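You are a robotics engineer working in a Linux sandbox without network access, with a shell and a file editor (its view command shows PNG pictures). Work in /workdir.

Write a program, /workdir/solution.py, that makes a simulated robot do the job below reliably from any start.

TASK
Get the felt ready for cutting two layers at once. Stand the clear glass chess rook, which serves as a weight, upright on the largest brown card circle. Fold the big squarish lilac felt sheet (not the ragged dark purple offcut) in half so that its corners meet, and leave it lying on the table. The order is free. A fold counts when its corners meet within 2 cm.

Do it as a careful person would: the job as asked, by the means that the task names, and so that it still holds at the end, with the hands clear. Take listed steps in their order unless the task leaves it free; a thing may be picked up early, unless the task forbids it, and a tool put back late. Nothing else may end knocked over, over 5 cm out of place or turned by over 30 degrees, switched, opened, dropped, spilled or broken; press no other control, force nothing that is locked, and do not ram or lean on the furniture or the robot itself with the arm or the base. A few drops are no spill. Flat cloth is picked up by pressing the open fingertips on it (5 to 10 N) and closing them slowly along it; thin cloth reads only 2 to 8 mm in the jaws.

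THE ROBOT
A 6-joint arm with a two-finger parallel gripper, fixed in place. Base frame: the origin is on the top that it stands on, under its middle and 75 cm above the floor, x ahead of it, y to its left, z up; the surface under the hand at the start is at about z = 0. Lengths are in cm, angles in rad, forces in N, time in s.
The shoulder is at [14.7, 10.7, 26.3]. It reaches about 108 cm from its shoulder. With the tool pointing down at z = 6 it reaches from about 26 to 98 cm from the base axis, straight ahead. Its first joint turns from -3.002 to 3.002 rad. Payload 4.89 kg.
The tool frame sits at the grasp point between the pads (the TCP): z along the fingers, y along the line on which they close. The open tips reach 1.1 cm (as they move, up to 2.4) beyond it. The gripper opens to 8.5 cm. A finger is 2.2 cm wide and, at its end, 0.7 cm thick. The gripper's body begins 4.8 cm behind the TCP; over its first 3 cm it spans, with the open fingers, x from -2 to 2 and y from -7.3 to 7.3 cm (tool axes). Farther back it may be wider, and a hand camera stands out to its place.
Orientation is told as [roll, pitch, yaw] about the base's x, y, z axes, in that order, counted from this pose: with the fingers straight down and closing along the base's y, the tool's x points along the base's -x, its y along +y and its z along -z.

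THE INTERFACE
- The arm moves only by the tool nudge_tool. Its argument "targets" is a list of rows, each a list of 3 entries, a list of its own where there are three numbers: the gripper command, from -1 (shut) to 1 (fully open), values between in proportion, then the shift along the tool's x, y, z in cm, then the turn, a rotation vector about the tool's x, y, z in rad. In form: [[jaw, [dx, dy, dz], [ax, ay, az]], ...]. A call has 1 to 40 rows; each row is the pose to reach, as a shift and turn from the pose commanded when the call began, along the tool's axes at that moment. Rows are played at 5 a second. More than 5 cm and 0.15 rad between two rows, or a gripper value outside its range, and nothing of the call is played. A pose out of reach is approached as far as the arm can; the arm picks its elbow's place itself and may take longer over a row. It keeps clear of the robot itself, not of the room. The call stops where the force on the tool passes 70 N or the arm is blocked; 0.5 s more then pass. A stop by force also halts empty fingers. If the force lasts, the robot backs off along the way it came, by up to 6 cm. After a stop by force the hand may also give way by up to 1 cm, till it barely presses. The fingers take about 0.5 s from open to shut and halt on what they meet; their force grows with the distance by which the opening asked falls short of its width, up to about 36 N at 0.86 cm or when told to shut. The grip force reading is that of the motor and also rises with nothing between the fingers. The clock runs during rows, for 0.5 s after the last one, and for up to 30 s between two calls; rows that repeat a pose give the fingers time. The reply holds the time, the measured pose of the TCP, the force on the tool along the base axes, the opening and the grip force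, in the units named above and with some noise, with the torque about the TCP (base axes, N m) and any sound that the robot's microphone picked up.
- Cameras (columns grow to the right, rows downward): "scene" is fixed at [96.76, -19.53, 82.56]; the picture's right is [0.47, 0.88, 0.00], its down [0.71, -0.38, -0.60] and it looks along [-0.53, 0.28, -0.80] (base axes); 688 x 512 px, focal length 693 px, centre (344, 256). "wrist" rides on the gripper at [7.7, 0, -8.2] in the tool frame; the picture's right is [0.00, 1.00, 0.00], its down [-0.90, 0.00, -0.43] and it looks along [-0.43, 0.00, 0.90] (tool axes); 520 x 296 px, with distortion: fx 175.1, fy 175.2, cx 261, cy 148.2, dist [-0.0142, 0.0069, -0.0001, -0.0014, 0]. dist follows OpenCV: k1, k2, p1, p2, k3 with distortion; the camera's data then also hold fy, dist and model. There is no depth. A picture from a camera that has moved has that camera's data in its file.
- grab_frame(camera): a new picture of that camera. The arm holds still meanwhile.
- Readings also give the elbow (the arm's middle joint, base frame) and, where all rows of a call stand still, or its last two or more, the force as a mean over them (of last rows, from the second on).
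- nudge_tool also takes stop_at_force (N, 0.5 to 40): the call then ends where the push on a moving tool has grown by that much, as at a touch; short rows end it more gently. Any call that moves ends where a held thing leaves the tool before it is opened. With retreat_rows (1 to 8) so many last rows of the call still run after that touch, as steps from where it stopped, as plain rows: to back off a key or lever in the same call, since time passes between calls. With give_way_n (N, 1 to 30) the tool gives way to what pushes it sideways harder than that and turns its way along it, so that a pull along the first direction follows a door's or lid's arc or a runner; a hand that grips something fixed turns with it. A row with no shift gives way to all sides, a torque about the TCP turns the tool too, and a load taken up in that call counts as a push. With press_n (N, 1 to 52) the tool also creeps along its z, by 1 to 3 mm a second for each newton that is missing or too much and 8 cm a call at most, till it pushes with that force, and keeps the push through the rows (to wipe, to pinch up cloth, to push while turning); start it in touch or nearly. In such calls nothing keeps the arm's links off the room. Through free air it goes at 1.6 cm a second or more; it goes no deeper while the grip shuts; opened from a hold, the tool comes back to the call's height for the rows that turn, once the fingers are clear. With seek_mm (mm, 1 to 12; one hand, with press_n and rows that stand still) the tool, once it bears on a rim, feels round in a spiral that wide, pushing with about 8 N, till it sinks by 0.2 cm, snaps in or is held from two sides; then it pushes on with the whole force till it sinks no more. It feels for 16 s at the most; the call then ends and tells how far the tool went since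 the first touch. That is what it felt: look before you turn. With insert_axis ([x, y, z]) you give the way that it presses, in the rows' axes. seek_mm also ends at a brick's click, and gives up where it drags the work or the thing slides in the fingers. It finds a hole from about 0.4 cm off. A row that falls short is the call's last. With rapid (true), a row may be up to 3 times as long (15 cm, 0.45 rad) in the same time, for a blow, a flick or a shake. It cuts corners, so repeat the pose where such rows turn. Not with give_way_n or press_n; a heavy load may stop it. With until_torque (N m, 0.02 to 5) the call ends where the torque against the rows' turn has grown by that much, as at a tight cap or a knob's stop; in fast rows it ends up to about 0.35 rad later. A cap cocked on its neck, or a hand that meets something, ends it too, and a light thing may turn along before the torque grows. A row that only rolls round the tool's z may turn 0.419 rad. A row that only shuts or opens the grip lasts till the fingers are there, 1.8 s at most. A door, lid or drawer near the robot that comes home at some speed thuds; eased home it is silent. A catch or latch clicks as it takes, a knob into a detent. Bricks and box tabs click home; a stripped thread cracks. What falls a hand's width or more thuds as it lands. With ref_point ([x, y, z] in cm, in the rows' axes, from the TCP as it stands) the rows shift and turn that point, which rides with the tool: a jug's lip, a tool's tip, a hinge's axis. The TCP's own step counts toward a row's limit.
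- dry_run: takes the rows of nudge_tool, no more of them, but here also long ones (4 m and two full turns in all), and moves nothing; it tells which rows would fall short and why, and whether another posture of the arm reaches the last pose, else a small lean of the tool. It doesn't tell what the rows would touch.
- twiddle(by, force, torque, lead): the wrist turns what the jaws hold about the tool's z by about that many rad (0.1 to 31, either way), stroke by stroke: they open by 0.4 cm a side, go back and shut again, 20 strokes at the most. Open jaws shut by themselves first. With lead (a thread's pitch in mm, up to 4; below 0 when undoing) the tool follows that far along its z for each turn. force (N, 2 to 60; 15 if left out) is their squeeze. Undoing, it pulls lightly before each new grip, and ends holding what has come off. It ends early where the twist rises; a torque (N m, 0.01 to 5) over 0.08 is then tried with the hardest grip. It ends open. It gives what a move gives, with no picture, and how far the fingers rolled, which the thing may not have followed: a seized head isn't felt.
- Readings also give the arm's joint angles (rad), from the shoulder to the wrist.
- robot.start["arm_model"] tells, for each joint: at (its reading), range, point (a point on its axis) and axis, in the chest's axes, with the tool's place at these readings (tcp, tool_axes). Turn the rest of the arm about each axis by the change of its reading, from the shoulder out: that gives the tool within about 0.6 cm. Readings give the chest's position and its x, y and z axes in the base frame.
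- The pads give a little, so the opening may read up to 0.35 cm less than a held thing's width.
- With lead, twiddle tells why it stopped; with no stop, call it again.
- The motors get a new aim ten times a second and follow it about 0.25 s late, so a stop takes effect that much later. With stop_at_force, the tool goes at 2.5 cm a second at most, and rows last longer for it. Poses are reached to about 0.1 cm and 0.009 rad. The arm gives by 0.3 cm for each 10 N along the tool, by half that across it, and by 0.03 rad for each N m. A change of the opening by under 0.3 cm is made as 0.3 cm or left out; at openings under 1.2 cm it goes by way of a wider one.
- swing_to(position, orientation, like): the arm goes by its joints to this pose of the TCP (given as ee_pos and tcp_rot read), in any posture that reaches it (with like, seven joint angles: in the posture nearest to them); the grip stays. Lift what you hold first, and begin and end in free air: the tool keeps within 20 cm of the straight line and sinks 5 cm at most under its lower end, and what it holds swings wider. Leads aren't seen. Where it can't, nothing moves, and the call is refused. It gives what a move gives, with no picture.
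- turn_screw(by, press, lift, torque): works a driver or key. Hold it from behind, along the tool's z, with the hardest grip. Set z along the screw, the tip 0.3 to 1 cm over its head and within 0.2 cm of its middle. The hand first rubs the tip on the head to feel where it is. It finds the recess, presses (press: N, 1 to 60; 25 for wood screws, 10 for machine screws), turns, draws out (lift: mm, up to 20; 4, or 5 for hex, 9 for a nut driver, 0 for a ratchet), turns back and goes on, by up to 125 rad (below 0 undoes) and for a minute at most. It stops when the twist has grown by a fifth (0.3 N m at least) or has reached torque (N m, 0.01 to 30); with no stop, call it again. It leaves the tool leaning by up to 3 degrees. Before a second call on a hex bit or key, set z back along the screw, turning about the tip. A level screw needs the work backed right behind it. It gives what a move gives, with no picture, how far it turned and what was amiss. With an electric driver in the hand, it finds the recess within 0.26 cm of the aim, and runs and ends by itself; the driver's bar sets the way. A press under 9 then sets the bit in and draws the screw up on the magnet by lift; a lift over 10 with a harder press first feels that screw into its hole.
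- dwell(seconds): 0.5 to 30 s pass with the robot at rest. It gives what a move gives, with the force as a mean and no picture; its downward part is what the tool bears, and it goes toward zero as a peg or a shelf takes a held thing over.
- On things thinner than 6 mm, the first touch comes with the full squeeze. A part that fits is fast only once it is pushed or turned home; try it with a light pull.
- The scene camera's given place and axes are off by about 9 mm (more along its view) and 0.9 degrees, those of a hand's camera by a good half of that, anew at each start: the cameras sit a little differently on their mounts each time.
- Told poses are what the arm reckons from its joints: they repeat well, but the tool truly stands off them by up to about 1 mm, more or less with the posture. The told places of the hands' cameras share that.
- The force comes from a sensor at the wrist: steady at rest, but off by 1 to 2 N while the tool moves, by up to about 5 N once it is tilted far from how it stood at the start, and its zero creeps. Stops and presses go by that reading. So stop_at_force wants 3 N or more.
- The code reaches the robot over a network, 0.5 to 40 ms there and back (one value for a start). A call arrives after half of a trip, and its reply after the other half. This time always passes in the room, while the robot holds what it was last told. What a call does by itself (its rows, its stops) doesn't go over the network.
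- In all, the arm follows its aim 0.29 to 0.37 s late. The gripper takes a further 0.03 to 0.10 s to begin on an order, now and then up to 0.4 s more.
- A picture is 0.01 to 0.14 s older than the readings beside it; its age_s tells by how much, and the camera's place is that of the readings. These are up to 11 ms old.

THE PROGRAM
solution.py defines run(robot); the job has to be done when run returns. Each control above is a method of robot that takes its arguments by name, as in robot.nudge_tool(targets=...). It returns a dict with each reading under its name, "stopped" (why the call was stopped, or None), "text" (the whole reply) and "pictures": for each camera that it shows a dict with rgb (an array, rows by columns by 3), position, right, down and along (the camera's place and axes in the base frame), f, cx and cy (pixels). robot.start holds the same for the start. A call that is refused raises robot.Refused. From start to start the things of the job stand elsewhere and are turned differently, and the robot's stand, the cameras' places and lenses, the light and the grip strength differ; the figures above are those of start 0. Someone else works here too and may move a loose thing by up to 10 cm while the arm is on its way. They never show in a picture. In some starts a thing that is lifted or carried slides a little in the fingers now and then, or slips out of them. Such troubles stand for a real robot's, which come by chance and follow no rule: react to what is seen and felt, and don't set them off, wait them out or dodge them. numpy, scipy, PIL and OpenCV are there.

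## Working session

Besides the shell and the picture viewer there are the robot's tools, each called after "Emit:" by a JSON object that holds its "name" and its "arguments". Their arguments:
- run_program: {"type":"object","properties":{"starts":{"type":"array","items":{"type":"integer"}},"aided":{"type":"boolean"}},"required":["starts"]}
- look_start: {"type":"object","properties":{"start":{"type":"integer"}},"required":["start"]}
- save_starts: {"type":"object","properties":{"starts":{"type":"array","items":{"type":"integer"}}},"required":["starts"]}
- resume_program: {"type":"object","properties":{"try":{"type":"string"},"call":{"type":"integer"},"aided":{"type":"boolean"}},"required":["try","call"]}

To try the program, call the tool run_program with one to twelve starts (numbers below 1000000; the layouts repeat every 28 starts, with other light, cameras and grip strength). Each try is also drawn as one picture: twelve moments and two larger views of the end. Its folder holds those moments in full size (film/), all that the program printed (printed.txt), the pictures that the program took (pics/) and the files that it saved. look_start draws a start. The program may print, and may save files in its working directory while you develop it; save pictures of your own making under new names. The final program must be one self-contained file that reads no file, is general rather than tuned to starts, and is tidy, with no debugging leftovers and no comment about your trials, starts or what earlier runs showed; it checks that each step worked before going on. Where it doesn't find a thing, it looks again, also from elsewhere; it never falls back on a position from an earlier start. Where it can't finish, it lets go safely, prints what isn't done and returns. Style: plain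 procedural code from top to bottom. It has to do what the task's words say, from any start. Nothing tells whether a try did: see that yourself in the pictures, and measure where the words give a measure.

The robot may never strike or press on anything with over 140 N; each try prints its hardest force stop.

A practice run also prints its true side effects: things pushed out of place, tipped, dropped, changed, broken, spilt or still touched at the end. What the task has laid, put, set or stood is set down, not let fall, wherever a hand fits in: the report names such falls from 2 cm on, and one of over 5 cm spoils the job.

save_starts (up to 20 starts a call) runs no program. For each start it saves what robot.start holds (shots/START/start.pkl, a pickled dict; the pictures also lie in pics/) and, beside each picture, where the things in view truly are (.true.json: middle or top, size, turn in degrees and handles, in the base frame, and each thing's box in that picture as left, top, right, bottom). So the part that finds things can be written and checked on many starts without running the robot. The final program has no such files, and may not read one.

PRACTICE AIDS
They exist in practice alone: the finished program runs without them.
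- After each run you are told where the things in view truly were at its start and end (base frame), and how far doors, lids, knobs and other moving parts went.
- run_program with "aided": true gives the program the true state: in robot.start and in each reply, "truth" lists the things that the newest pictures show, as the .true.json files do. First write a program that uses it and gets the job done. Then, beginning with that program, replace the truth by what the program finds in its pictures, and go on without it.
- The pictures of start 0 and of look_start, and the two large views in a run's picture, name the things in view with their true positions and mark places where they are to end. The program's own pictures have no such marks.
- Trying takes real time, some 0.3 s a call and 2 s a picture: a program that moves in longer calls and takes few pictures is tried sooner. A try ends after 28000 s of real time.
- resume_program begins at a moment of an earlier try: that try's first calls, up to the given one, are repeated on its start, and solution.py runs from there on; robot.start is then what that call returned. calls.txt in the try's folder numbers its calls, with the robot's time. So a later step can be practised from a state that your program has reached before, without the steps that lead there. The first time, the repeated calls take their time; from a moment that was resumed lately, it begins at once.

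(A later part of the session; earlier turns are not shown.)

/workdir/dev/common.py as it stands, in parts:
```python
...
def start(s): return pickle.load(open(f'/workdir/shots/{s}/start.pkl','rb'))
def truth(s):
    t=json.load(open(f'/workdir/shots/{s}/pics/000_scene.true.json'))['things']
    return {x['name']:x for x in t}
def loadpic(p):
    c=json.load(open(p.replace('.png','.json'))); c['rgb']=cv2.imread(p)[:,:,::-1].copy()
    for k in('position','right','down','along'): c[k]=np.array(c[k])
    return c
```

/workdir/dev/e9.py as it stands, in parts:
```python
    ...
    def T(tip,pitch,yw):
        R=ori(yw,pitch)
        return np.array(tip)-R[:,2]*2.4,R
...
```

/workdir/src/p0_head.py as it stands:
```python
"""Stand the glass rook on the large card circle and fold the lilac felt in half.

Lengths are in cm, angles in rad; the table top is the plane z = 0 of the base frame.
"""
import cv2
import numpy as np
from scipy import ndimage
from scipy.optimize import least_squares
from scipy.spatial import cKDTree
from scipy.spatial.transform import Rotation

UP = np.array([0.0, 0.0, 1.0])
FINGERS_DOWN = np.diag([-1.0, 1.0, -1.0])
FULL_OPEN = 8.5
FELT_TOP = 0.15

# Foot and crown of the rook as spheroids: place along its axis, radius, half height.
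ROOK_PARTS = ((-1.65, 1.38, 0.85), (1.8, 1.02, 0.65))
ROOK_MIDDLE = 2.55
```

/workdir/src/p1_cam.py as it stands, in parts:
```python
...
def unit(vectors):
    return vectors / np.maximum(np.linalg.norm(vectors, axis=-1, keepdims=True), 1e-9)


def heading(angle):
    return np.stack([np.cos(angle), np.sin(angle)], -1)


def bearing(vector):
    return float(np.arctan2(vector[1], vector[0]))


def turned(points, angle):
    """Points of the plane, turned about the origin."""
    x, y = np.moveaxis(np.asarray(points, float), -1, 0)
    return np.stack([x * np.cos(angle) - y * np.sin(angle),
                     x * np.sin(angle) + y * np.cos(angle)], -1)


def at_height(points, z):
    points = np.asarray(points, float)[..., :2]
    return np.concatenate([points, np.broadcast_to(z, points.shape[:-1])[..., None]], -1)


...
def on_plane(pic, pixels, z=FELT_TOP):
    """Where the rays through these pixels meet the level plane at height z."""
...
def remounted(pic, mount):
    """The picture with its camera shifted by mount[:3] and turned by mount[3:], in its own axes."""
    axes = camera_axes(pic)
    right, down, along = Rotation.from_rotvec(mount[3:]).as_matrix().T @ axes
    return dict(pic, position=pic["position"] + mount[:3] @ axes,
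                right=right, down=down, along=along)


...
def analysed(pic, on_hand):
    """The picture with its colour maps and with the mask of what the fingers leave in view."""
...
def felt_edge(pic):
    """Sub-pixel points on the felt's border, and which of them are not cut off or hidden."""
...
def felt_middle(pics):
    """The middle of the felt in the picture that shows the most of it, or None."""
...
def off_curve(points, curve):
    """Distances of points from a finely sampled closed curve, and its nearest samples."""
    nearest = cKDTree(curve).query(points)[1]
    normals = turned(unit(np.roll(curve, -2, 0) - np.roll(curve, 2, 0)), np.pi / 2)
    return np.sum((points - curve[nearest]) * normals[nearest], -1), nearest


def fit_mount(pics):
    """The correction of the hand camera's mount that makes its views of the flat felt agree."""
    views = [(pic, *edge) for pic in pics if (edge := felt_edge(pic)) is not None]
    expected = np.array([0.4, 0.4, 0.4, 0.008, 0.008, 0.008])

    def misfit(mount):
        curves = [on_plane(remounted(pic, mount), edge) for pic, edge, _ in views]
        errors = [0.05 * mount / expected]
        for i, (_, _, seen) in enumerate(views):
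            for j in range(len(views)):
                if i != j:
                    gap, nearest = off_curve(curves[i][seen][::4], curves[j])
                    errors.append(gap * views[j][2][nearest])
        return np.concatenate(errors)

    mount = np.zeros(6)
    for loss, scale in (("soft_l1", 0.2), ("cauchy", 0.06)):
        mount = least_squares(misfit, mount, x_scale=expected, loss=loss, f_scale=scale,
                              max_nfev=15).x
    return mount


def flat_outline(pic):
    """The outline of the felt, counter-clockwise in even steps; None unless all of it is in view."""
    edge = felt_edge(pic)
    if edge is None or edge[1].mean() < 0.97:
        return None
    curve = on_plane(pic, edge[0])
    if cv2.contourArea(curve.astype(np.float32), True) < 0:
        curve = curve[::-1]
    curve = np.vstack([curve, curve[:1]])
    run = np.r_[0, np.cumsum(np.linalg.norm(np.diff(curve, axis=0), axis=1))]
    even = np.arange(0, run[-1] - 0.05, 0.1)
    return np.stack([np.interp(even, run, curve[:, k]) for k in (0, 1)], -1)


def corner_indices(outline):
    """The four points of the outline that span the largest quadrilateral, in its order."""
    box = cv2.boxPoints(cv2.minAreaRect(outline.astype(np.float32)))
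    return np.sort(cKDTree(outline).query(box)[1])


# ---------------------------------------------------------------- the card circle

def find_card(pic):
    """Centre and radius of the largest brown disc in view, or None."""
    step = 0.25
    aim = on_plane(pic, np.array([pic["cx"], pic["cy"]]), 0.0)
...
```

```bash
cd /workdir; cat dev/lib0.py dev/e9.py dev/common.py dev/t4.py; cat dev/mont.py dev/last.py dev/lastw.py
```

```text
import numpy as np, cv2, pickle, time
from scipy.spatial.transform import Rotation as Rot
DOWN = np.diag([-1.0, 1.0, -1.0])
S = {}
def ori(yaw=0.0, pitch=0.0, roll=0.0):
    return Rot.from_euler('xyz', [roll, pitch, yaw]).as_matrix() @ DOWN
def pose():
    r = S['r']
    return np.array(r['ee_pos'], float), Rot.from_euler('xyz', r['tcp_rot']).as_matrix() @ DOWN
def jawcmd(w): return float(np.clip(w / 8.5 * 2 - 1, -1, 1))
def show(tag=''):
    if not tag: return
    r = S['r']
    print(tag, 't', r['t'], r['ee_pos'], r['tcp_rot'], 'F', r['wrist_force'], 'op', r['opening'], 'g', r['grip_force'], (r['stopped'] or '')[:70], [l for l in r['text'].split('\n') if l.split(':')[0] not in ('t','ee_pos','tcp_rot','wrist_force','moment','opening','grip_force','joint angles','elbow','chest position','chest axes') and not l.startswith(('joints allow','stopped in'))])
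def play(robot, poses, tag='', **kw):
    for i in range(0, len(poses), 40):
        p0, R0 = pose()
        rows = [[jawcmd(w), [float(v) for v in R0.T @ (np.asarray(p) - p0)], [float(v) for v in Rot.from_matrix(R0.T @ R).as_rotvec()]] for p, R, w in poses[i:i + 40]]
        S['r'] = robot.nudge_tool(targets=rows, **kw)
        S['w'] = poses[min(i + 39, len(poses) - 1)][2]
        show(tag)
        if S['r']['stopped']: break
    return S['r']
def line(p0, R0, w0, p, R, w, step=4.0, turn=0.13, n=1):
    rv = Rot.from_matrix(R0.T @ R).as_rotvec()
    p = np.asarray(p, float)
    n = int(max(n, np.ceil(np.linalg.norm(p - p0) / step), np.ceil(np.linalg.norm(rv) / turn)))
    return [(p0 + (p - p0) * k / n, R0 @ Rot.from_rotvec(rv * k / n).as_matrix(), w0 + (w - w0) * k / n) for k in range(1, n + 1)]
def go(robot, p=None, R=None, w=None, step=4.0, n=1, hold=0, tag='', **kw):
    p0, R0 = pose()
    L = line(p0, R0, S['w'], p0 if p is None else p, R0 if R is None else R, S['w'] if w is None else w, step, n=n)
    return play(robot, L + [L[-1]] * hold, tag, **kw)
def init(robot):
    S['r'] = robot.start; S['w'] = robot.start['opening'] if robot.start['grip_force']<15 else 0; S['truth'] = {}; S['n'] = 0
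    note(robot.start)
def note(r):
    for t in r.get('truth') or []: S['truth'][t['name']] = t
def snap(robot, cam):
    r = robot.grab_frame(camera=cam); note(r)
    return r['pictures'][cam]
def corners(): return np.array(S['truth']['lilac felt sheet']['own_corners'])
def report(tag=''):
    c = corners(); t = S['truth']['lilac felt sheet']
    print(tag, 'corners', c.tolist(), 'AB %.2f CD %.2f BC %.2f AD %.2f' % tuple(np.linalg.norm(c[i] - c[j]) for i, j in ((0, 1), (2, 3), (1, 2), (0, 3))), 'top', t['top_z'], 'open', t['lies_open'])
def rel(robot,tag=''):
    snap(robot,'scene')
    A,B,C,D=corners(); e=D-A; e[2]=0; e/=np.linalg.norm(e); n=np.array([e[1],-e[0],0]); t=S['truth']['lilac felt sheet']
    print('%s: B-A n %.2f e %.2f z %.1f | C-D n %.2f e %.2f z %.1f | d %.2f %.2f | mid %.2f %.2f ang %.1f top %.1f'%(tag,(B-A)@n,(B-A)@e,(B-A)[2],(C-D)@n,(C-D)@e,(C-D)[2],np.linalg.norm(B-A),np.linalg.norm(C-D),*((A+D)/2)[:2],np.degrees(np.arctan2(n[1],n[0])),t['top_z']))
    m=(A+D)/2; m[2]=0
    return m,n,e
def frame(P,Q):
    e=(Q-P); e[2]=0; e/=np.linalg.norm(e); n=np.array([e[1],-e[0],0]); m=(P+Q)/2; m[2]=0
    return m,n,e,np.arctan2(n[1],n[0])
def rel2(robot,tag=''):
    snap(robot,'scene')
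    A,B,C,D=corners(); m,n,e,a=frame(B,C); t=S['truth']['lilac felt sheet']
    print('%s: A-B n %.2f e %.2f z %.1f | D-C n %.2f e %.2f z %.1f | d %.2f %.2f | mid %.2f %.2f ang %.1f top %.1f AD %.1f'%(tag,(A-B)@n,(A-B)@e,(A-B)[2],(D-C)@n,(D-C)@e,(D-C)[2],np.linalg.norm(B-A),np.linalg.norm(C-D),*m[:2],np.degrees(a),t['top_z'],np.linalg.norm(A-D)))
    return m,n,e
DATA=[]
def views(robot,tag,poses):
    pics=[]
    for p,R in poses:
        go(robot,p,R,8.5); pics.append(snap(robot,'wrist'))
    pics.append(snap(robot,'scene'))
    DATA.append((tag,pics,dict(S['truth']))); pickle.dump(DATA,open('data.pkl','wb'))
def fold(robot,depth=1.0,W=3.0,pre=0.7,tilt=0.45,H=10,zend=3.0,over=0.0,F=7,at=6,h=1.0):
    A,B,C,D = corners(); m=(A+B+C+D)/4
    views(robot,'flat',[(m+[0,1,15],ori(1.57,0.1)),(m+[8,0,20],ori(0,0.3)),(m+[0,-1,15],ori(-1.57,0.1))])
    m0,n0,e0,y0=frame(B,C); m1,n1,e1,y1=frame(A,D)
    u=(m0-m1)/np.linalg.norm(m0-m1); yaw=np.arctan2(u[1],u[0]); ya=y1
    def T(tip,pitch,yw):
        R=ori(yw,pitch)
        return np.array(tip)-R[:,2]*2.4,R
    g=m0-u*(depth+1.1*np.cos(pre))+[0,0,1.1*np.sin(pre)]
    p,R=T(g,pre,yaw)
    go(robot,p+[0,0,7],R,W)
    go(robot,p+[0,0,0.6],R)
    go(robot,p+[0,0,-1],R,step=0.2,stop_at_force=3)
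    ax=list(R.T@[0,0,-1])
    go(robot,n=4,press_n=F,insert_axis=ax)
    go(robot,w=0,n=10,hold=5,press_n=F,insert_axis=ax,tag='close')
    end=m1-u*over
    def path(a):
        s=(1-np.cos(a))/2
        p,R=T(g+(end-g)*s+[0,0,H*np.sin(a)+zend*s],pre-(pre+tilt)*min(1,a/1.6),yaw+2*(y1-ya)*max(0,a-2)/1.14*0.5); return p,R,0
    r=play(robot,[path(a) for a in np.linspace(0.1,2.0,18)])
    snap(robot,'wrist');rel(robot,'mid')
    if r['stopped']: show('lost'); return
    A,B,C,D = corners(); m1,n1,e1,y1=frame(A,D); e_old=end; e_new=m1-u*over
    L=[]
    for a in np.linspace(2.1,np.pi,12):
        end=e_old+(e_new-e_old)*(a-2)/1.14; L.append(path(a))
    play(robot,L,'arc')
    snap(robot,'wrist');rel(robot,'down')
    go(robot,w=W,n=5)
    p,R=pose()
    go(robot,p+[0,0,4],R,step=1)
    for k in range(5):
        m,n,e=rel(robot,'END')
        A,B,C,D = corners(); yaw=np.arctan2(n[1],n[0])-0.14; u=np.array([np.cos(yaw),np.sin(yaw),0]); v=np.array([-u[1],u[0],0])
        if k in (0,1,3): views(robot,'fold',[(m+u*6+v*16+[0,0,8.5],ori(yaw)),(m+u*6+[0,0,8.5],ori(yaw)),(m+u*8-v*14+[0,0,10],ori(yaw))])
        if k==4: break
        da,db=np.meshgrid(np.arange(-6,6,.05),np.arange(-4,4,.05))
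        c=m+u*12
        def moved(P):
            r=P-c; t=-db/12
            return np.stack([(r@u)-t*(r@v)+da,(r@v)+t*(r@u)],-1)
        cost=np.maximum(*[np.linalg.norm(moved(P)-[(Q-c)@u,(Q-c)@v],axis=-1) for P,Q in((B,A),(C,D))])
        i=cost.argmin(); da=da.flat[i]; db=db.flat[i]; print('   want da %.2f db %.2f best %.2f'%(da,db,cost.min()))
        db=db+np.clip(db,-.35,.35); da=np.clip(da+np.clip(da,-.2,.2),-3,3)
        p=(B+C)/2+u*at; p[2]=0; q=p+u*da+v*db*(12-at)/12; rot=-db/12; tip=1.55; W=7.5
        go(robot,p+[0,0,7],ori(yaw),W)
        L=line(*pose(),W,p+[0,0,h+tip],ori(yaw),W,step=1)
        L+=[L[-1]]+line(L[-1][0],L[-1][1],W,q+[0,0,h+tip],ori(yaw+rot),W,step=0.3,turn=0.03)
        L+=[L[-1]]+line(L[-1][0],L[-1][1],W,q+[0,0,7],ori(yaw+rot),W,step=1)
        play(robot,L)
import pickle,json,numpy as np,cv2
def project(cam,P):
    d=np.asarray(P,float)-np.asarray(cam['position'])
    z=d@np.asarray(cam['along']); x=d@np.asarray(cam['right'])/z; y=d@np.asarray(cam['down'])/z
    if cam.get('dist') is not None:
        k1,k2,p1,p2,k3=cam['dist']; r=x*x+y*y; g=1+r*(k1+r*(k2+r*k3))
        x,y=x*g+2*p1*x*y+p2*(r+2*x*x),y*g+p1*(r+2*y*y)+2*p2*x*y
    return np.stack([cam['cx']+cam['f']*x,cam['cy']+cam.get('fy',cam['f'])*y],-1)
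def top(cam,x0,x1,y0,y1,res=0.05,z=0.1):
    X,Y=np.meshgrid(np.arange(x0,x1,res),np.arange(y0,y1,res),indexing='ij')
    uv=project(cam,np.stack([X,Y,X*0+z],-1)).astype(np.float32)
    return cv2.remap(cam['rgb'],uv[...,0],uv[...,1],cv2.INTER_CUBIC)
def start(s): return pickle.load(open(f'/workdir/shots/{s}/start.pkl','rb'))
def truth(s):
    t=json.load(open(f'/workdir/shots/{s}/pics/000_scene.true.json'))['things']
    return {x['name']:x for x in t}
def loadpic(p):
    c=json.load(open(p.replace('.png','.json'))); c['rgb']=cv2.imread(p)[:,:,::-1].copy()
    for k in('position','right','down','along'): c[k]=np.array(c[k])
    return c
from common import start,truth,loadpic
import glob,pickle,time
exec(open('../src/p0_head.py').read()+open('../src/p1_cam.py').read())
np.set_printoptions(precision=2,suppress=True,linewidth=200)
for s in (4,5,6,8):
    tag,pics,t=pickle.load(open(f'../runs/011_start{s}/data.pkl','rb'))[0]
    pics=[analysed(p,True) for p in pics[:3]]
    t0=time.time();m=fit_mount(pics); print(s,m[:3],np.degrees(m[3:]),round(time.time()-t0,1))
    T=np.array(t['lilac felt sheet']['own_corners'])[:,:2]
    for p in pics:
        o=flat_outline(remounted(p,m))
        if o is None: print('  none');continue
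        c=o[corner_indices(o)]; c=c[cKDTree(c).query(T)[1]]; print('  ',(c-T).ravel())
for s in (3,4,6,8):
    t=truth(s);rk=np.array(t['glass chess rook']['centre'])
    P=[analysed(loadpic(f),True) for f in sorted(glob.glob(f'../runs/006_start{s}/pics/*wrist.png'))[:10]]
    m=fit_mount(P[2:5]); print(s,m[:3],np.degrees(m[3:])); P=[remounted(p,m) for p in P]
    t0=time.time(); r=best_rook(P[2:5],felt_middle(P[2:3]),24); print('  wide',r[0].round(2),r[1]-rk,round(time.time()-t0,1),'others',[best_rook(P[2:5],rk[:2]+o,9)[0].round(2).item() for o in ((12,0),(-12,0),(0,-12),(-12,-12),(12,-12))])
    r=best_rook(P[5:7],rk,6); print('  near',r[0].round(2),r[1]-rk,[(lambda r:(r[0].round(2).item(),(r[1]-rk)[:2]))(best_rook([p],rk,6)) for p in P[5:8]])
    c=np.array(t['large card circle']['centre'])
    print('  card',find_card(P[1]),find_card(P[8]),find_card(P[9]),best_rook([P[9]],c,8)[:2])
import sys,cv2,numpy as np
cols=int(sys.argv[1]); sc=float(sys.argv[2]); fs=sys.argv[3:]
ims=[cv2.imread(f) for f in fs]
h=max(i.shape[0] for i in ims); w=max(i.shape[1] for i in ims)
rows=-(-len(ims)//cols); M=np.zeros((rows*h,cols*w,3),np.uint8)
for k,i in enumerate(ims):
    i=i.copy(); cv2.putText(i,fs[k].split('/')[-1],(3,14),0,.45,(0,255,255),1)
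    M[k//cols*h:k//cols*h+i.shape[0],k%cols*w:k%cols*w+i.shape[1]]=i
cv2.imwrite('/workdir/dev/a.png',cv2.resize(M,None,fx=sc,fy=sc,interpolation=cv2.INTER_AREA if sc<1 else cv2.INTER_CUBIC))
import sys,glob,cv2,numpy as np
n=int(sys.argv[1]); box=eval(sys.argv[2]) if len(sys.argv)>2 else (250,230,620,500)
d=sorted(glob.glob('/workdir/runs/*'))[-1]
W=sorted(glob.glob(d+'/pics/*wrist.png'))[-n:]; C=sorted(glob.glob(d+'/pics/*scene.png'))[-n:]
w=min(520,1700//n)
def rs(i): return cv2.resize(i,(w,int(i.shape[0]*w/i.shape[1])),interpolation=cv2.INTER_AREA)
cv2.imwrite('/workdir/dev/a.png',np.vstack([np.hstack([rs(cv2.imread(f)) for f in W]),np.hstack([rs(cv2.imread(f)[box[1]:box[3],box[0]:box[2]]) for f in C])]))
import sys,glob,cv2,numpy as np
n=int(sys.argv[1]); pre=sys.argv[2] if len(sys.argv)>2 else sorted(glob.glob('/workdir/runs/*'))[-1].split('/')[-1][:3]
rows=[]
w=min(520,1700//n)
for d in sorted(glob.glob(f'/workdir/runs/{pre}_*')):
    W=sorted(glob.glob(d+'/pics/*wrist.png'))[-n:]
    r=np.hstack([cv2.resize(cv2.imread(f),(w,int(296*w/520)),interpolation=cv2.INTER_AREA) for f in W]); cv2.putText(r,d.split('/')[-1],(3,14),0,.5,(0,255,255),1); rows.append(r)
cv2.imwrite('/workdir/dev/a.png',np.vstack(rows))
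```

View /workdir/start0/pics/000_scene.png

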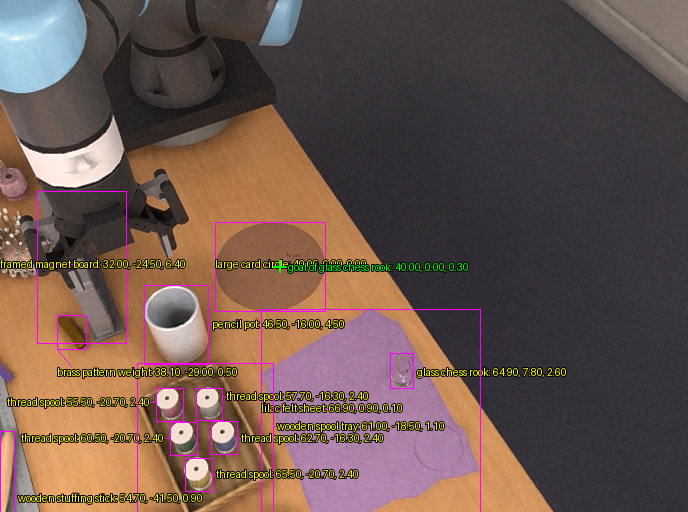

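```bash
cd /workdir/dev; cat > sh1.py <<'E'
import pickle,cv2,numpy as np,sys
s=sys.argv[1]
D=pickle.load(open(f'../runs/011_start{s}/data.pkl','rb'))
rows=[np.hstack([p['rgb'][:,:,::-1] for p in d[1][:3]]) for d in D]
cv2.imwrite('a.png',np.vstack(rows))
print([d[0] for d in D]); print({k:v for k,v in D[0][1][0].items() if k!='rgb'})
print(D[-1][2]['lilac felt sheet'])
E
python3 sh1.py 4; cat runrook.py
```

```text
['flat', 'fold', 'fold', 'fold']
{'position': array([66.85, -5.66, 23.95]), 'right': array([-1.    ,  0.0058,  0.0054]), 'down': array([0.0073, 0.9401, 0.3408]), 'along': array([-0.0032,  0.3408, -0.9401]), 'f': 175.1, 'cx': 261.0, 'cy': 148.2, 'fy': 175.2, 'dist': array([-0.0142,  0.0069, -0.0001, -0.0014,  0.    ]), 'model': 'radial', 'age_s': 0.046}
{'name': 'lilac felt sheet', 'centre': [61.6, 1.2, 1.1], 'corners': [[55.5, 11.0, 0.3], [55.9, -9.6, 0.6], [66.0, -9.8, 2.2], [67.6, 11.1, 1.7]], 'top_z': 3.4, 'own_corners': [[56.6, -8.3, 0.1], [55.9, -9.6, 0.6], [55.5, 11.0, 0.3], [55.2, 9.8, 0.1]], 'lies_open': 0.51}
def run(robot):
    init(robot)
    rk = np.array(S['truth']['glass chess rook']['centre']);card = np.array(S['truth']['large card circle']['centre'])
    key=round(robot.start['ee_pos'][0])
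    go(robot, [rk[0], rk[1], 20], ori(), 6)
    go(robot, [rk[0], rk[1], 9], ori(), 6);snap(robot,'wrist');rk = np.array(S['truth']['glass chess rook']['centre'])
    go(robot, [rk[0], rk[1], 9], ori(), 6)
    go(robot, [rk[0], rk[1], 4.5], ori(), 6, step=2)
    go(robot, w=0, n=3)
    go(robot, [rk[0], rk[1], 6.2], ori(), step=1)
    go(robot, [card[0], card[1], 6.2], ori(), step=3)
    go(robot, [card[0], card[1], 4.45], ori(), step=1)
    go(robot, w=5, n=2)
    go(robot, [card[0], card[1], 10], ori())
    kw=VAR[key]; print(kw)
    fold(robot,**kw)
```

View /workdir/dev/a.png

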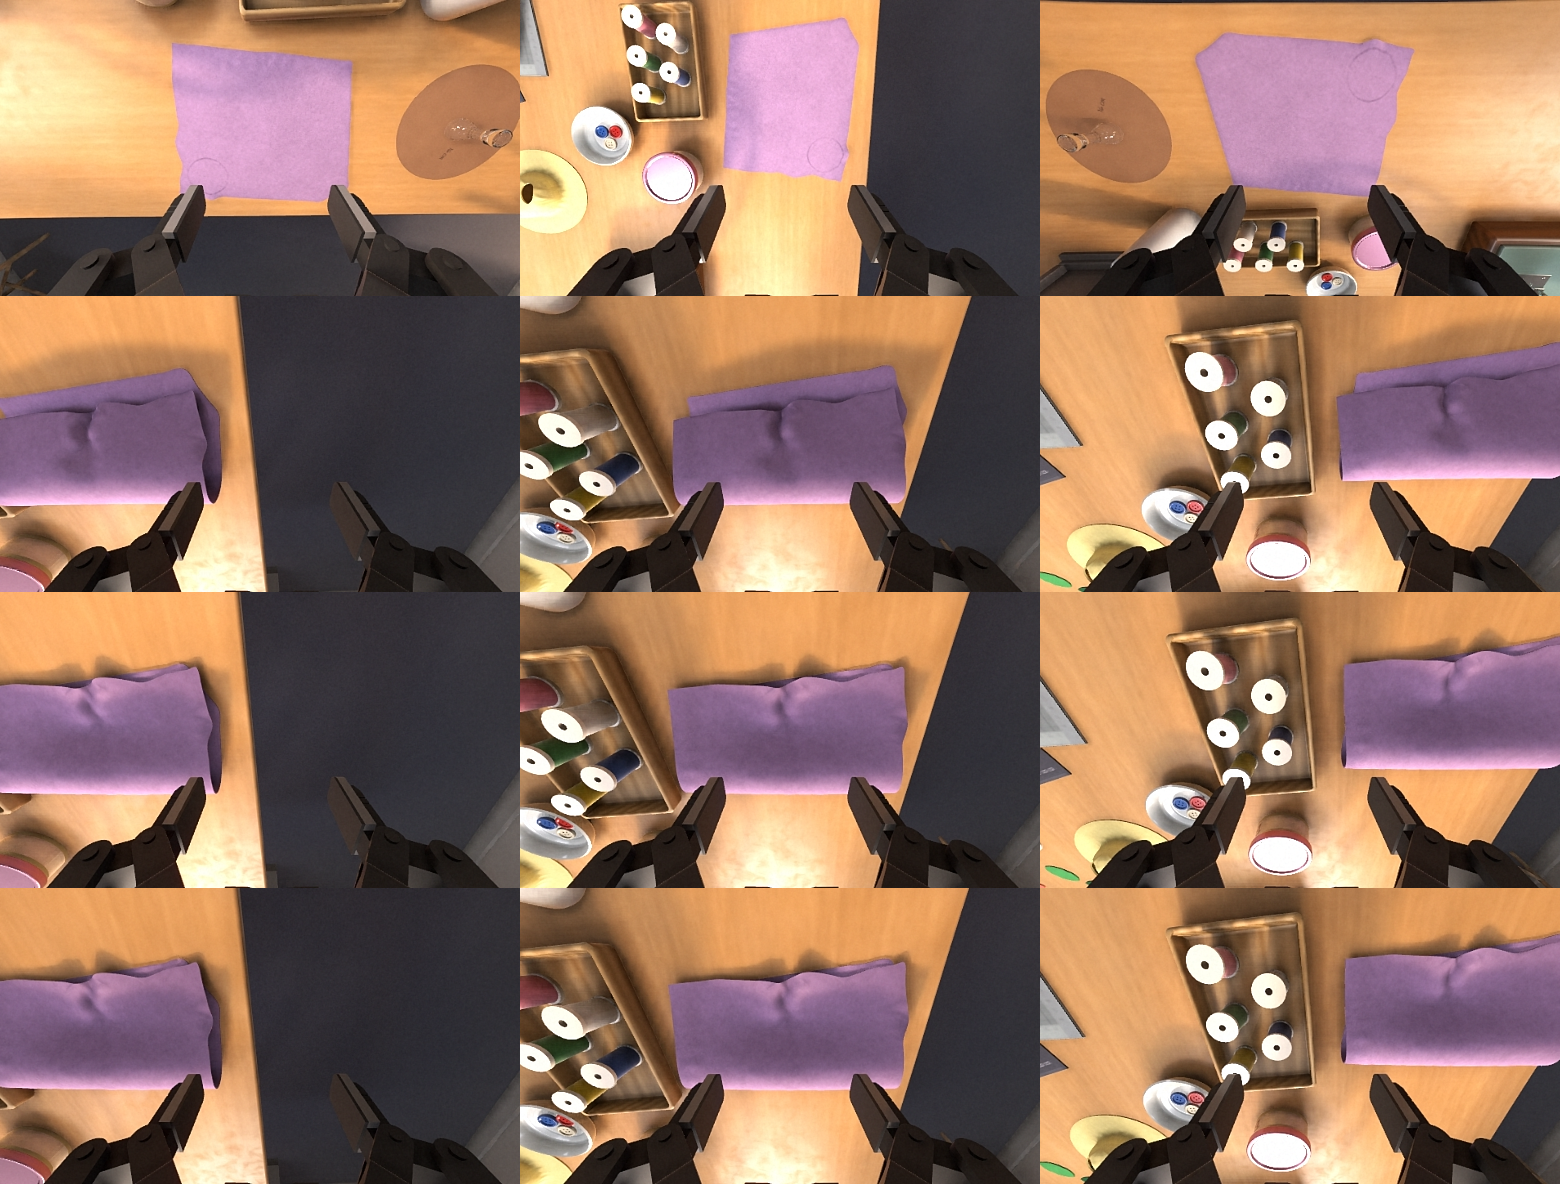

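```bash
cd /workdir; python3 - <<'E'
import re
s=open('src/p1_cam.py').read()
a=s.index('def fit_mount'); b=s.index('def flat_outline')
s=s[:a]+'''def fit_mount(pics):
    """The correction of the hand camera's mount that makes its views of the flat felt agree,
    and the typical distance that is left between them."""
    views = [(pic, *edge) for pic in pics if (edge := felt_edge(pic)) is not None]
    expected = np.array([0.4, 0.4, 0.4, 0.008, 0.008, 0.008])
    mount = np.zeros(6)
    if len(views) < 3:
        return mount, np.inf

    def gaps(mount):
        curves = [on_plane(remounted(pic, mount), edge) for pic, edge, _ in views]
        found = []
        for i, j in permutations(range(len(views)), 2):
            gap, nearest = off_curve(curves[i][views[i][2]][::5], curves[j])
            found.append(gap * views[j][2][nearest])
        return np.concatenate(found)

    for tolerance in (0.5, 0.12):
        mount = least_squares(lambda m: np.r_[0.2 * m / expected, tolerance * np.tanh(gaps(m) / tolerance)],
                              mount, x_scale=expected, max_nfev=15).x
    return mount, np.percentile(np.abs(gaps(mount)), 80)


'''+s[b:]
a=s.index('def corner_indices'); b=s.index('# ---------------------------------------------------------------- the card')
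s=s[:a]+'''def corner_indices(outline):
    """The four points of the outline that span the largest quadrilateral, in its order."""
    box = cv2.boxPoints(cv2.minAreaRect(outline.astype(np.float32)))
    corners = np.sort(cKDTree(outline).query(box)[1])
    for k in list(range(4)) * 2:
        diagonal = outline[corners[(k + 1) % 4]] - outline[corners[k - 1]]
        corners[k] = np.argmax(outline @ turned(diagonal, -np.pi / 2))
    return corners


'''+s[b:]
open('src/p1_cam.py','w').write(s)
h=open('src/p0_head.py').read().replace('import cv2\n','from itertools import permutations\n\nimport cv2\n')
open('src/p0_head.py','w').write(h)
E
cd dev; cat > t5.py <<'E'
from common import start,truth,loadpic
import glob,pickle,time
exec(open('../src/p0_head.py').read()+open('../src/p1_cam.py').read())
np.set_printoptions(precision=2,suppress=True,linewidth=200)
im=np.full((1000,1200,3),255,np.uint8)
for s,col in zip((3,4,6,8),((255,0,0),(0,160,0),(0,0,255),(0,0,0))):
    t=truth(s);T=np.array(t['lilac felt sheet']['own_corners'])[:,:2]
    P=[analysed(loadpic(f),True) for f in sorted(glob.glob(f'../runs/006_start{s}/pics/*wrist.png'))[:10]]
    t0=time.time();m,res=fit_mount(P[1:5]); print(s,m[:3],np.degrees(m[3:]),round(res,3),round(time.time()-t0,1),[felt_edge(p) is not None for p in P[1:5]])
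    for p in P[1:5]:
        o=flat_outline(remounted(p,m))
        if o is None: print('  none');continue
        c=o[corner_indices(o)]; c=c[cKDTree(c).query(T)[1]]; print('  ',(c-T).ravel())
        for q in o: cv2.circle(im,tuple(((q-T.mean(0))*38+[600,500]).astype(int).tolist()),1,col,-1)
    for q in T: cv2.circle(im,tuple(((q-T.mean(0))*38+[600,500]).astype(int).tolist()),5,col,1)
cv2.imwrite('a.png',im)
E
python3 t5.py
```

```text
3 [ 0.64  0.14 -0.26] [-0.01  0.44 -0.18] 0.056 0.7 [True, True, True, True]
  none
  none
  none
   [ 0.08  0.22 -0.1   0.81 -0.11  0.09  0.28  0.37]
4 [-0.3  -0.2   0.13] [-0.14 -0.26  0.05] 0.042 0.5 [True, True, True, True]
   [ 0.12  0.13 -0.18  0.35 -0.36 -0.08  0.27  0.38]
   [ 0.08  0.19 -0.15  0.24 -0.36  0.08  0.28  0.42]
   [ 0.04  0.2  -0.08  0.21 -0.25  0.    0.24  0.4 ]
   [ 0.1   0.14 -0.06  0.15 -0.19  0.05  0.35  0.49]
6 [-0.01 -0.18  1.06] [-0.03  0.32 -0.21] 0.043 0.5 [True, True, True, True]
   [ 0.33 -0.07 -0.06  0.18 -0.23 -0.22  0.4   0.19]
  none
   [ 0.19 -0.07  0.02  0.08 -0.14 -0.17  0.29  0.11]
   [ 0.18 -0.05  0.    0.05 -0.06 -0.12  0.46  0.27]
8 [-0.11  0.47 -0.34] [0.26 0.27 0.6 ] 0.047 0.4 [True, True, True, True]
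  none
  none
  none
  none
```

View /workdir/dev/a.png

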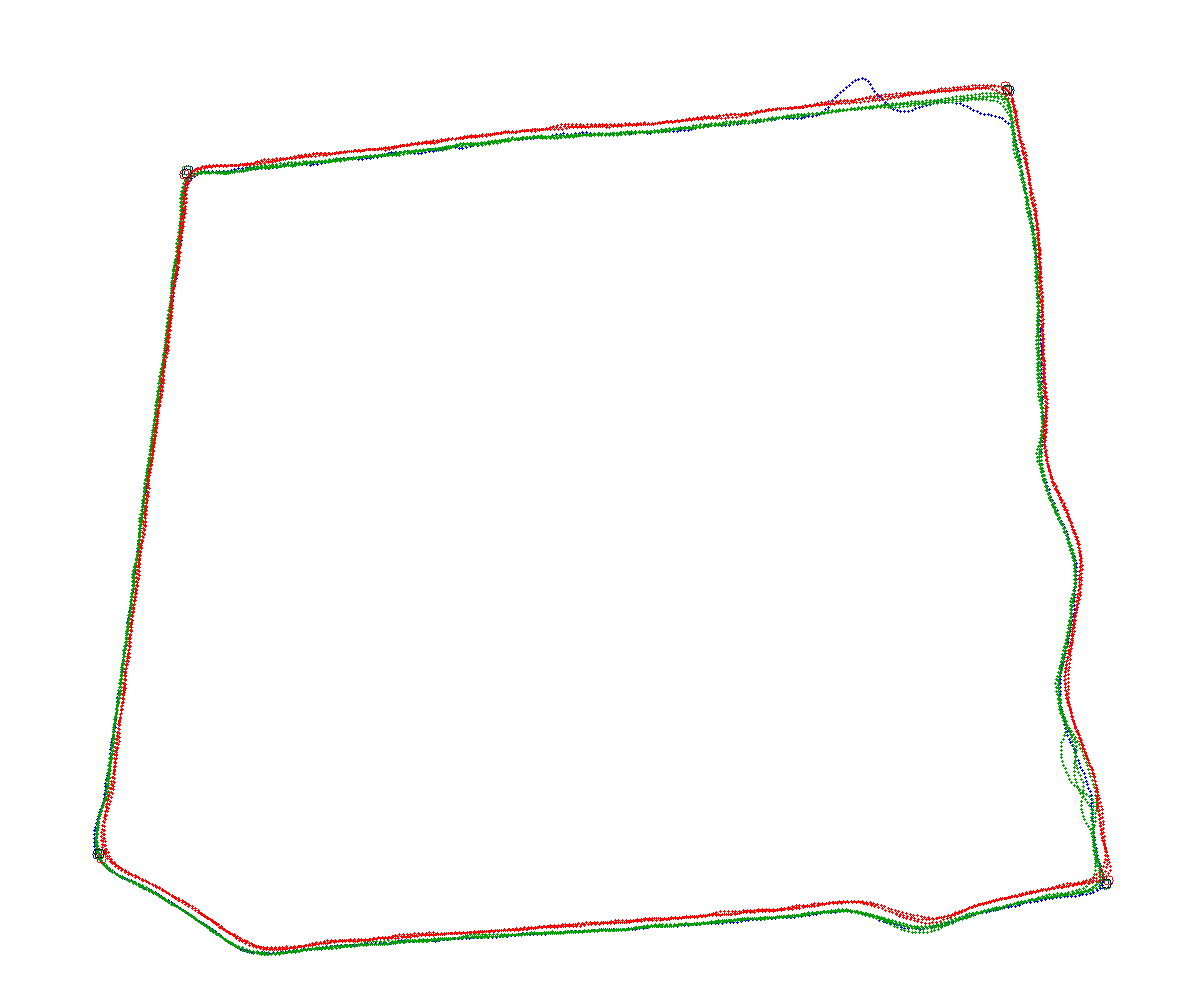

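```bash
cd /workdir/dev; cat > t6.py <<'E'
from common import start,truth,loadpic
import glob,pickle,time
exec(open('../src/p0_head.py').read()+open('../src/p1_cam.py').read())
rows=[]
for s in (3,8,6):
    P=[analysed(loadpic(f),True) for f in sorted(glob.glob(f'../runs/006_start{s}/pics/*wrist.png'))[:10]]
    r=[]
    for p in P[1:4]:
        e,ok=felt_edge(p); im=p['rgb'][:,:,::-1].copy()
        for q,o in zip(e,ok):
            if not o: im[int(round(min(q[1],295))),int(round(min(q[0],519)))]=(0,0,255)
        print(s,ok.mean().round(3)); r.append(im)
    rows.append(np.hstack(r))
cv2.imwrite('a.png',np.vstack(rows))
E
python3 t6.py
```

```text
3 0.911
3 0.968
3 0.941
8 0.937
8 0.958
8 0.926
6 1.0
6 0.962
6 0.991
```

View /workdir/dev/a.png

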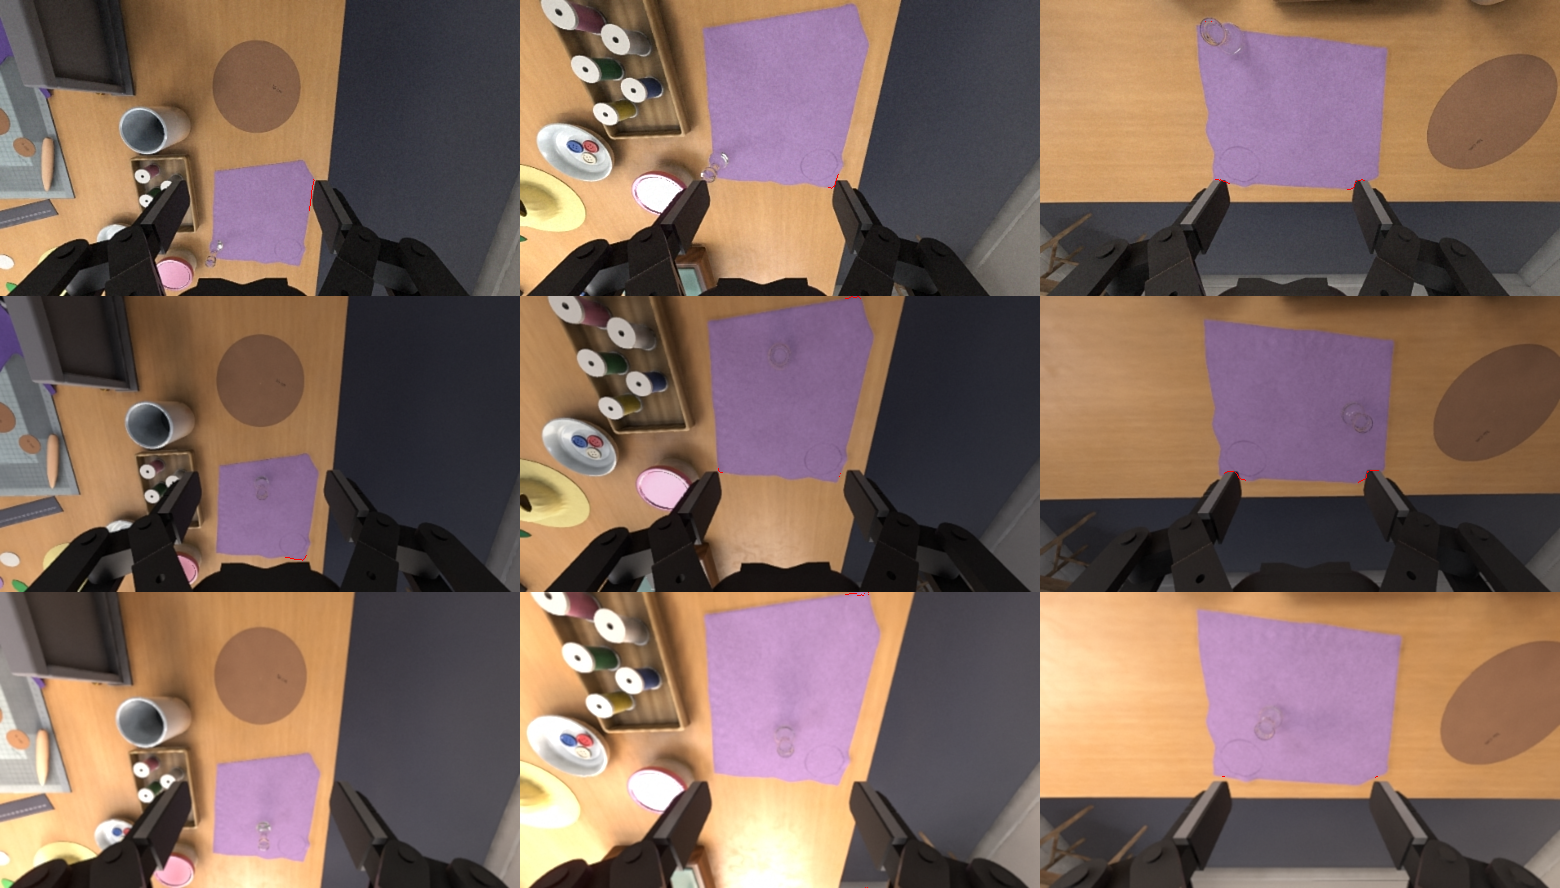

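```bash
cd /workdir; cat > src/p3_arm.py <<'E'


# ---------------------------------------------------------------- moving and looking

def orientation(yaw=0.0, pitch=0.0):
    """Tool axes; at yaw 0 a positive pitch points the fingers back toward the robot."""
    return Rotation.from_euler("xyz", [0.0, pitch, yaw]).as_matrix() @ FINGERS_DOWN


def tool_pose(arm):
    reading = arm["reading"]
    axes = Rotation.from_euler("xyz", reading["tcp_rot"]).as_matrix() @ FINGERS_DOWN
    return np.array(reading["ee_pos"], float), axes


def follow(arm, stations, step=4.0, hold=0, **options):
    """Move through stations (place, axes, opening), step cm a row; False if stopped on the way."""
    poses = [(*tool_pose(arm), arm["opening"])]
    for next_place, next_axes, next_opening in stations:
        place, axes, opening = poses[-1]
        shift, widen = next_place - place, next_opening - opening
        turn = Rotation.from_matrix(axes.T @ next_axes).as_rotvec()
        count = np.ceil(max(np.linalg.norm(shift) / step, abs(widen) / step,
                            np.linalg.norm(turn) / min(0.1 * step, 0.13), 1))
        poses += [(place + share * shift, axes @ Rotation.from_rotvec(share * turn).as_matrix(),
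                   opening + share * widen) for share in np.arange(1, count + 1) / count]
    poses += poses[-1:] * hold
    for first in range(1, len(poses), 40):
        batch = poses[first:first + 40]
        origin, frame = tool_pose(arm)
        rows = [[float(np.clip(2 * opening / FULL_OPEN - 1, -1, 1)),
                 (frame.T @ (place - origin)).tolist(),
                 Rotation.from_matrix(frame.T @ axes).as_rotvec().tolist()]
                for place, axes, opening in batch]
        arm["reading"] = arm["robot"].nudge_tool(targets=rows, **options)
        arm["opening"] = batch[-1][2]
        if arm["reading"]["stopped"]:
            return False
    return True


def move(arm, place=None, axes=None, opening=None, **options):
    """Move straight to one pose; what is left out stays as it is."""
    now = (*tool_pose(arm), arm["opening"])
    station = [old if new is None else new for new, old in zip((place, axes, opening), now)]
    return follow(arm, [station], **options)


def rise(arm, height, step=2.0):
    place = tool_pose(arm)[0]
    return place[2] > height - 0.3 or move(arm, at_height(place, height), step=step)


def look(arm):
    """A new picture of the hand camera, with the mount's correction applied."""
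    pic = arm["robot"].grab_frame(camera="wrist")["pictures"]["wrist"]
    return remounted(analysed(pic, True), arm["mount"])


def look_from(arm, place, height, yaw=0.0, pitch=0.0):
    """Take the open hand to a pose, going up first, and take a picture there."""
    rise(arm, min(height, CLEAR_HEIGHT))
    move(arm, at_height(place, height), orientation(yaw, pitch), FULL_OPEN, hold=1)
    return look(arm)
E
cat >> src/p0_head.py <<'E'
CLEAR_HEIGHT = 12.0
E
cat > dev/c1.py <<'E'

import pickle
DATA=[];TR={}
def note(r):
    for t in r.get('truth') or []: TR[t['name']]=t
def look(arm):
    r=arm['robot'].grab_frame(camera='wrist'); note(r); pic=r['pictures']['wrist']
    DATA.append((arm['tag'],pic,dict(TR)))
    return pic
def say(arm,tag):
    r=arm['reading']; print(tag,r['t'],r['ee_pos'],'op',r['opening'],'g',r['grip_force'],(r['stopped'] or '')[:60],'rook',TR['glass chess rook']['centre'],'card',TR['large card circle']['centre'][:2])
def tc(n): return np.array(TR[n]['centre'])[:2]
def corners(): return np.array(TR['lilac felt sheet']['own_corners'])
def rel(tag):
    A,B,C,D=corners(); e=D-A; e[2]=0; e/=np.linalg.norm(e); n=np.array([e[1],-e[0],0]); t=TR['lilac felt sheet']
    print('%s: B-A %.1f %.1f %.1f | C-D %.1f %.1f %.1f | d %.2f %.2f | mid %.1f %.1f ang %.1f top %.1f'%(tag,(B-A)@n,(B-A)@e,(B-A)[2],(C-D)@n,(C-D)@e,(C-D)[2],np.linalg.norm(B-A),np.linalg.norm(C-D),*((A+D)/2)[:2],np.degrees(np.arctan2(n[1],n[0])),t['top_z']))
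def run(robot):
    try: run2(robot)
    finally: pickle.dump(DATA,open('data.pkl','wb'))
def run2(robot):
    arm=dict(robot=robot,reading=robot.start,opening=8.5,mount=np.zeros(6),tag='survey'); note(robot.start)
    m=felt_middle([analysed(p,n=='wrist') for n,p in robot.start['pictures'].items()]); print('coarse',m)
    if m is None: m=np.array([65.,0])
    p=look_from(arm,m+[8,0],20,0,0.3); m=felt_middle([analysed(p,True)])
    look_from(arm,m+[0,3],15,1.57,0.1)
    look_from(arm,m+[-14,0],19,0,0.3)
    look_from(arm,m+[0,-3],15,-1.57,0.1)
    say(arm,'survey')
    for k in range(3):
        arm['tag']='near'; rk=tc('glass chess rook')
        move(arm,at_height(rk,12),orientation(-0.9))
        look_from(arm,rk+heading(-0.9)*1.5,7.5,-0.9); look_from(arm,rk+[1.5,0],7.5,0)
        if np.linalg.norm(rk-tc('glass chess rook'))>0.5: say(arm,'MOVED'); continue
        move(arm,at_height(rk,7.5),opening=5.5)
        move(arm,at_height(rk,4.5),step=0.5,stop_at_force=4); arm['tag']='grip'; look(arm)
        if np.linalg.norm(rk-tc('glass chess rook'))>0.5: say(arm,'MOVED late'); rise(arm,10); continue
        move(arm,opening=0,step=1.5); say(arm,'grip')
        ok=rise(arm,6.0,0.7) and move(arm,at_height(tc('large card circle'),6.0),step=2.0)
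        arm['tag']='held'; look(arm); say(arm,'held')
        if ok: move(arm,at_height(tc('large card circle'),3.5),step=0.25,stop_at_force=3); say(arm,'set')
        move(arm,opening=5.5,step=1.5); arm['tag']='placed'; c=tool_pose(arm)[0][:2]
        look_from(arm,c+[1.5,0],8.5,0); look_from(arm,c+[4,5],8.5,0); say(arm,'placed')
        if ok: break
    arm['tag']='flat'; look_from(arm,m+[8,0],20,0,0.3)
    A,B,C,D=corners()[:,:2]; far=(B+C)/2; near=(A+D)/2; u=unit(far-near); yaw=bearing(u); pre=0.7; W=3.0
    def T(tip,pitch):
        R=orientation(yaw,pitch); return tip-R[:,2]*2.4,R
    g=at_height(far-u*(0.8+1.1*np.cos(pre)),1.1*np.sin(pre)); p,R=T(g,pre)
    follow(arm,[(p+7*UP,R,W),(p+0.7*UP,R,W)],step=3)
    move(arm,p-UP,step=0.2,stop_at_force=3); ax=(R.T@-UP).tolist()
    move(arm,hold=3,press_n=7,insert_axis=ax)
    move(arm,opening=0,step=0.3,hold=5,press_n=7,insert_axis=ax); say(arm,'pinch')
    def path(a):
        s=(1-np.cos(a))/2
        return (*T(g+(at_height(near,3.0)-g)*s+UP*10.5*np.sin(a),pre-(pre+0.45)*min(1,a/1.6)),0)
    if not follow(arm,[path(a) for a in np.linspace(0.1,np.pi,30)],step=2.5): say(arm,'LOST')
    move(arm,opening=W,step=0.6); rise(arm,9.5,1.0)
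    for k in range(4):
        A,B,C,D=corners()[:,:2]; v=turned(u,np.pi/2); arm['tag']='fold%d'%k
        for q in (A+u*6.5-v*1.5,D+u*6.5+v*2.5,(A+D)/2-u*1): look_from(arm,q,8.5,yaw)
        rel('fold%d'%k)
        if k==3: break
        A,B,C,D=corners()[:,:2]; c=(A+D)/2+u*12
        da,db=np.meshgrid(np.arange(-8,6,.05),np.arange(-4,4,.05))
        def moved(P):
            r=P-c; t=-db/12
            return np.stack([(r@u)-t*(r@v)+da,(r@v)+t*(r@u)],-1)
        cost=np.maximum(*[np.linalg.norm(moved(P)-[(Q-c)@u,(Q-c)@v],axis=-1) for P,Q in((B,A),(C,D))])
        i=cost.argmin(); da=da.flat[i]; db=db.flat[i]; print('   want da %.2f db %.2f best %.2f'%(da,db,cost.min()))
        if k==2: da+=np.random.uniform(-1.5,1); db+=np.random.uniform(-1,1); print('   random',round(da,2),round(db,2))
        db=db+np.clip(db,-.35,.35); da=np.clip(da+np.clip(da,-.2,.2),-3,3)
        p=(B+C)/2+u*6; q=p+u*da+v*db/2
        move(arm,at_height(p,8),orientation(yaw),7.5)
        move(arm,at_height(p,2.55),step=1.0)
        move(arm,at_height(q,2.55),orientation(yaw-db/12),step=0.3)
        rise(arm,8,1.0)
E
cat src/p0_head.py src/p1_cam.py src/p3_arm.py dev/c1.py > solution.py
```

```text
(no output)
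```

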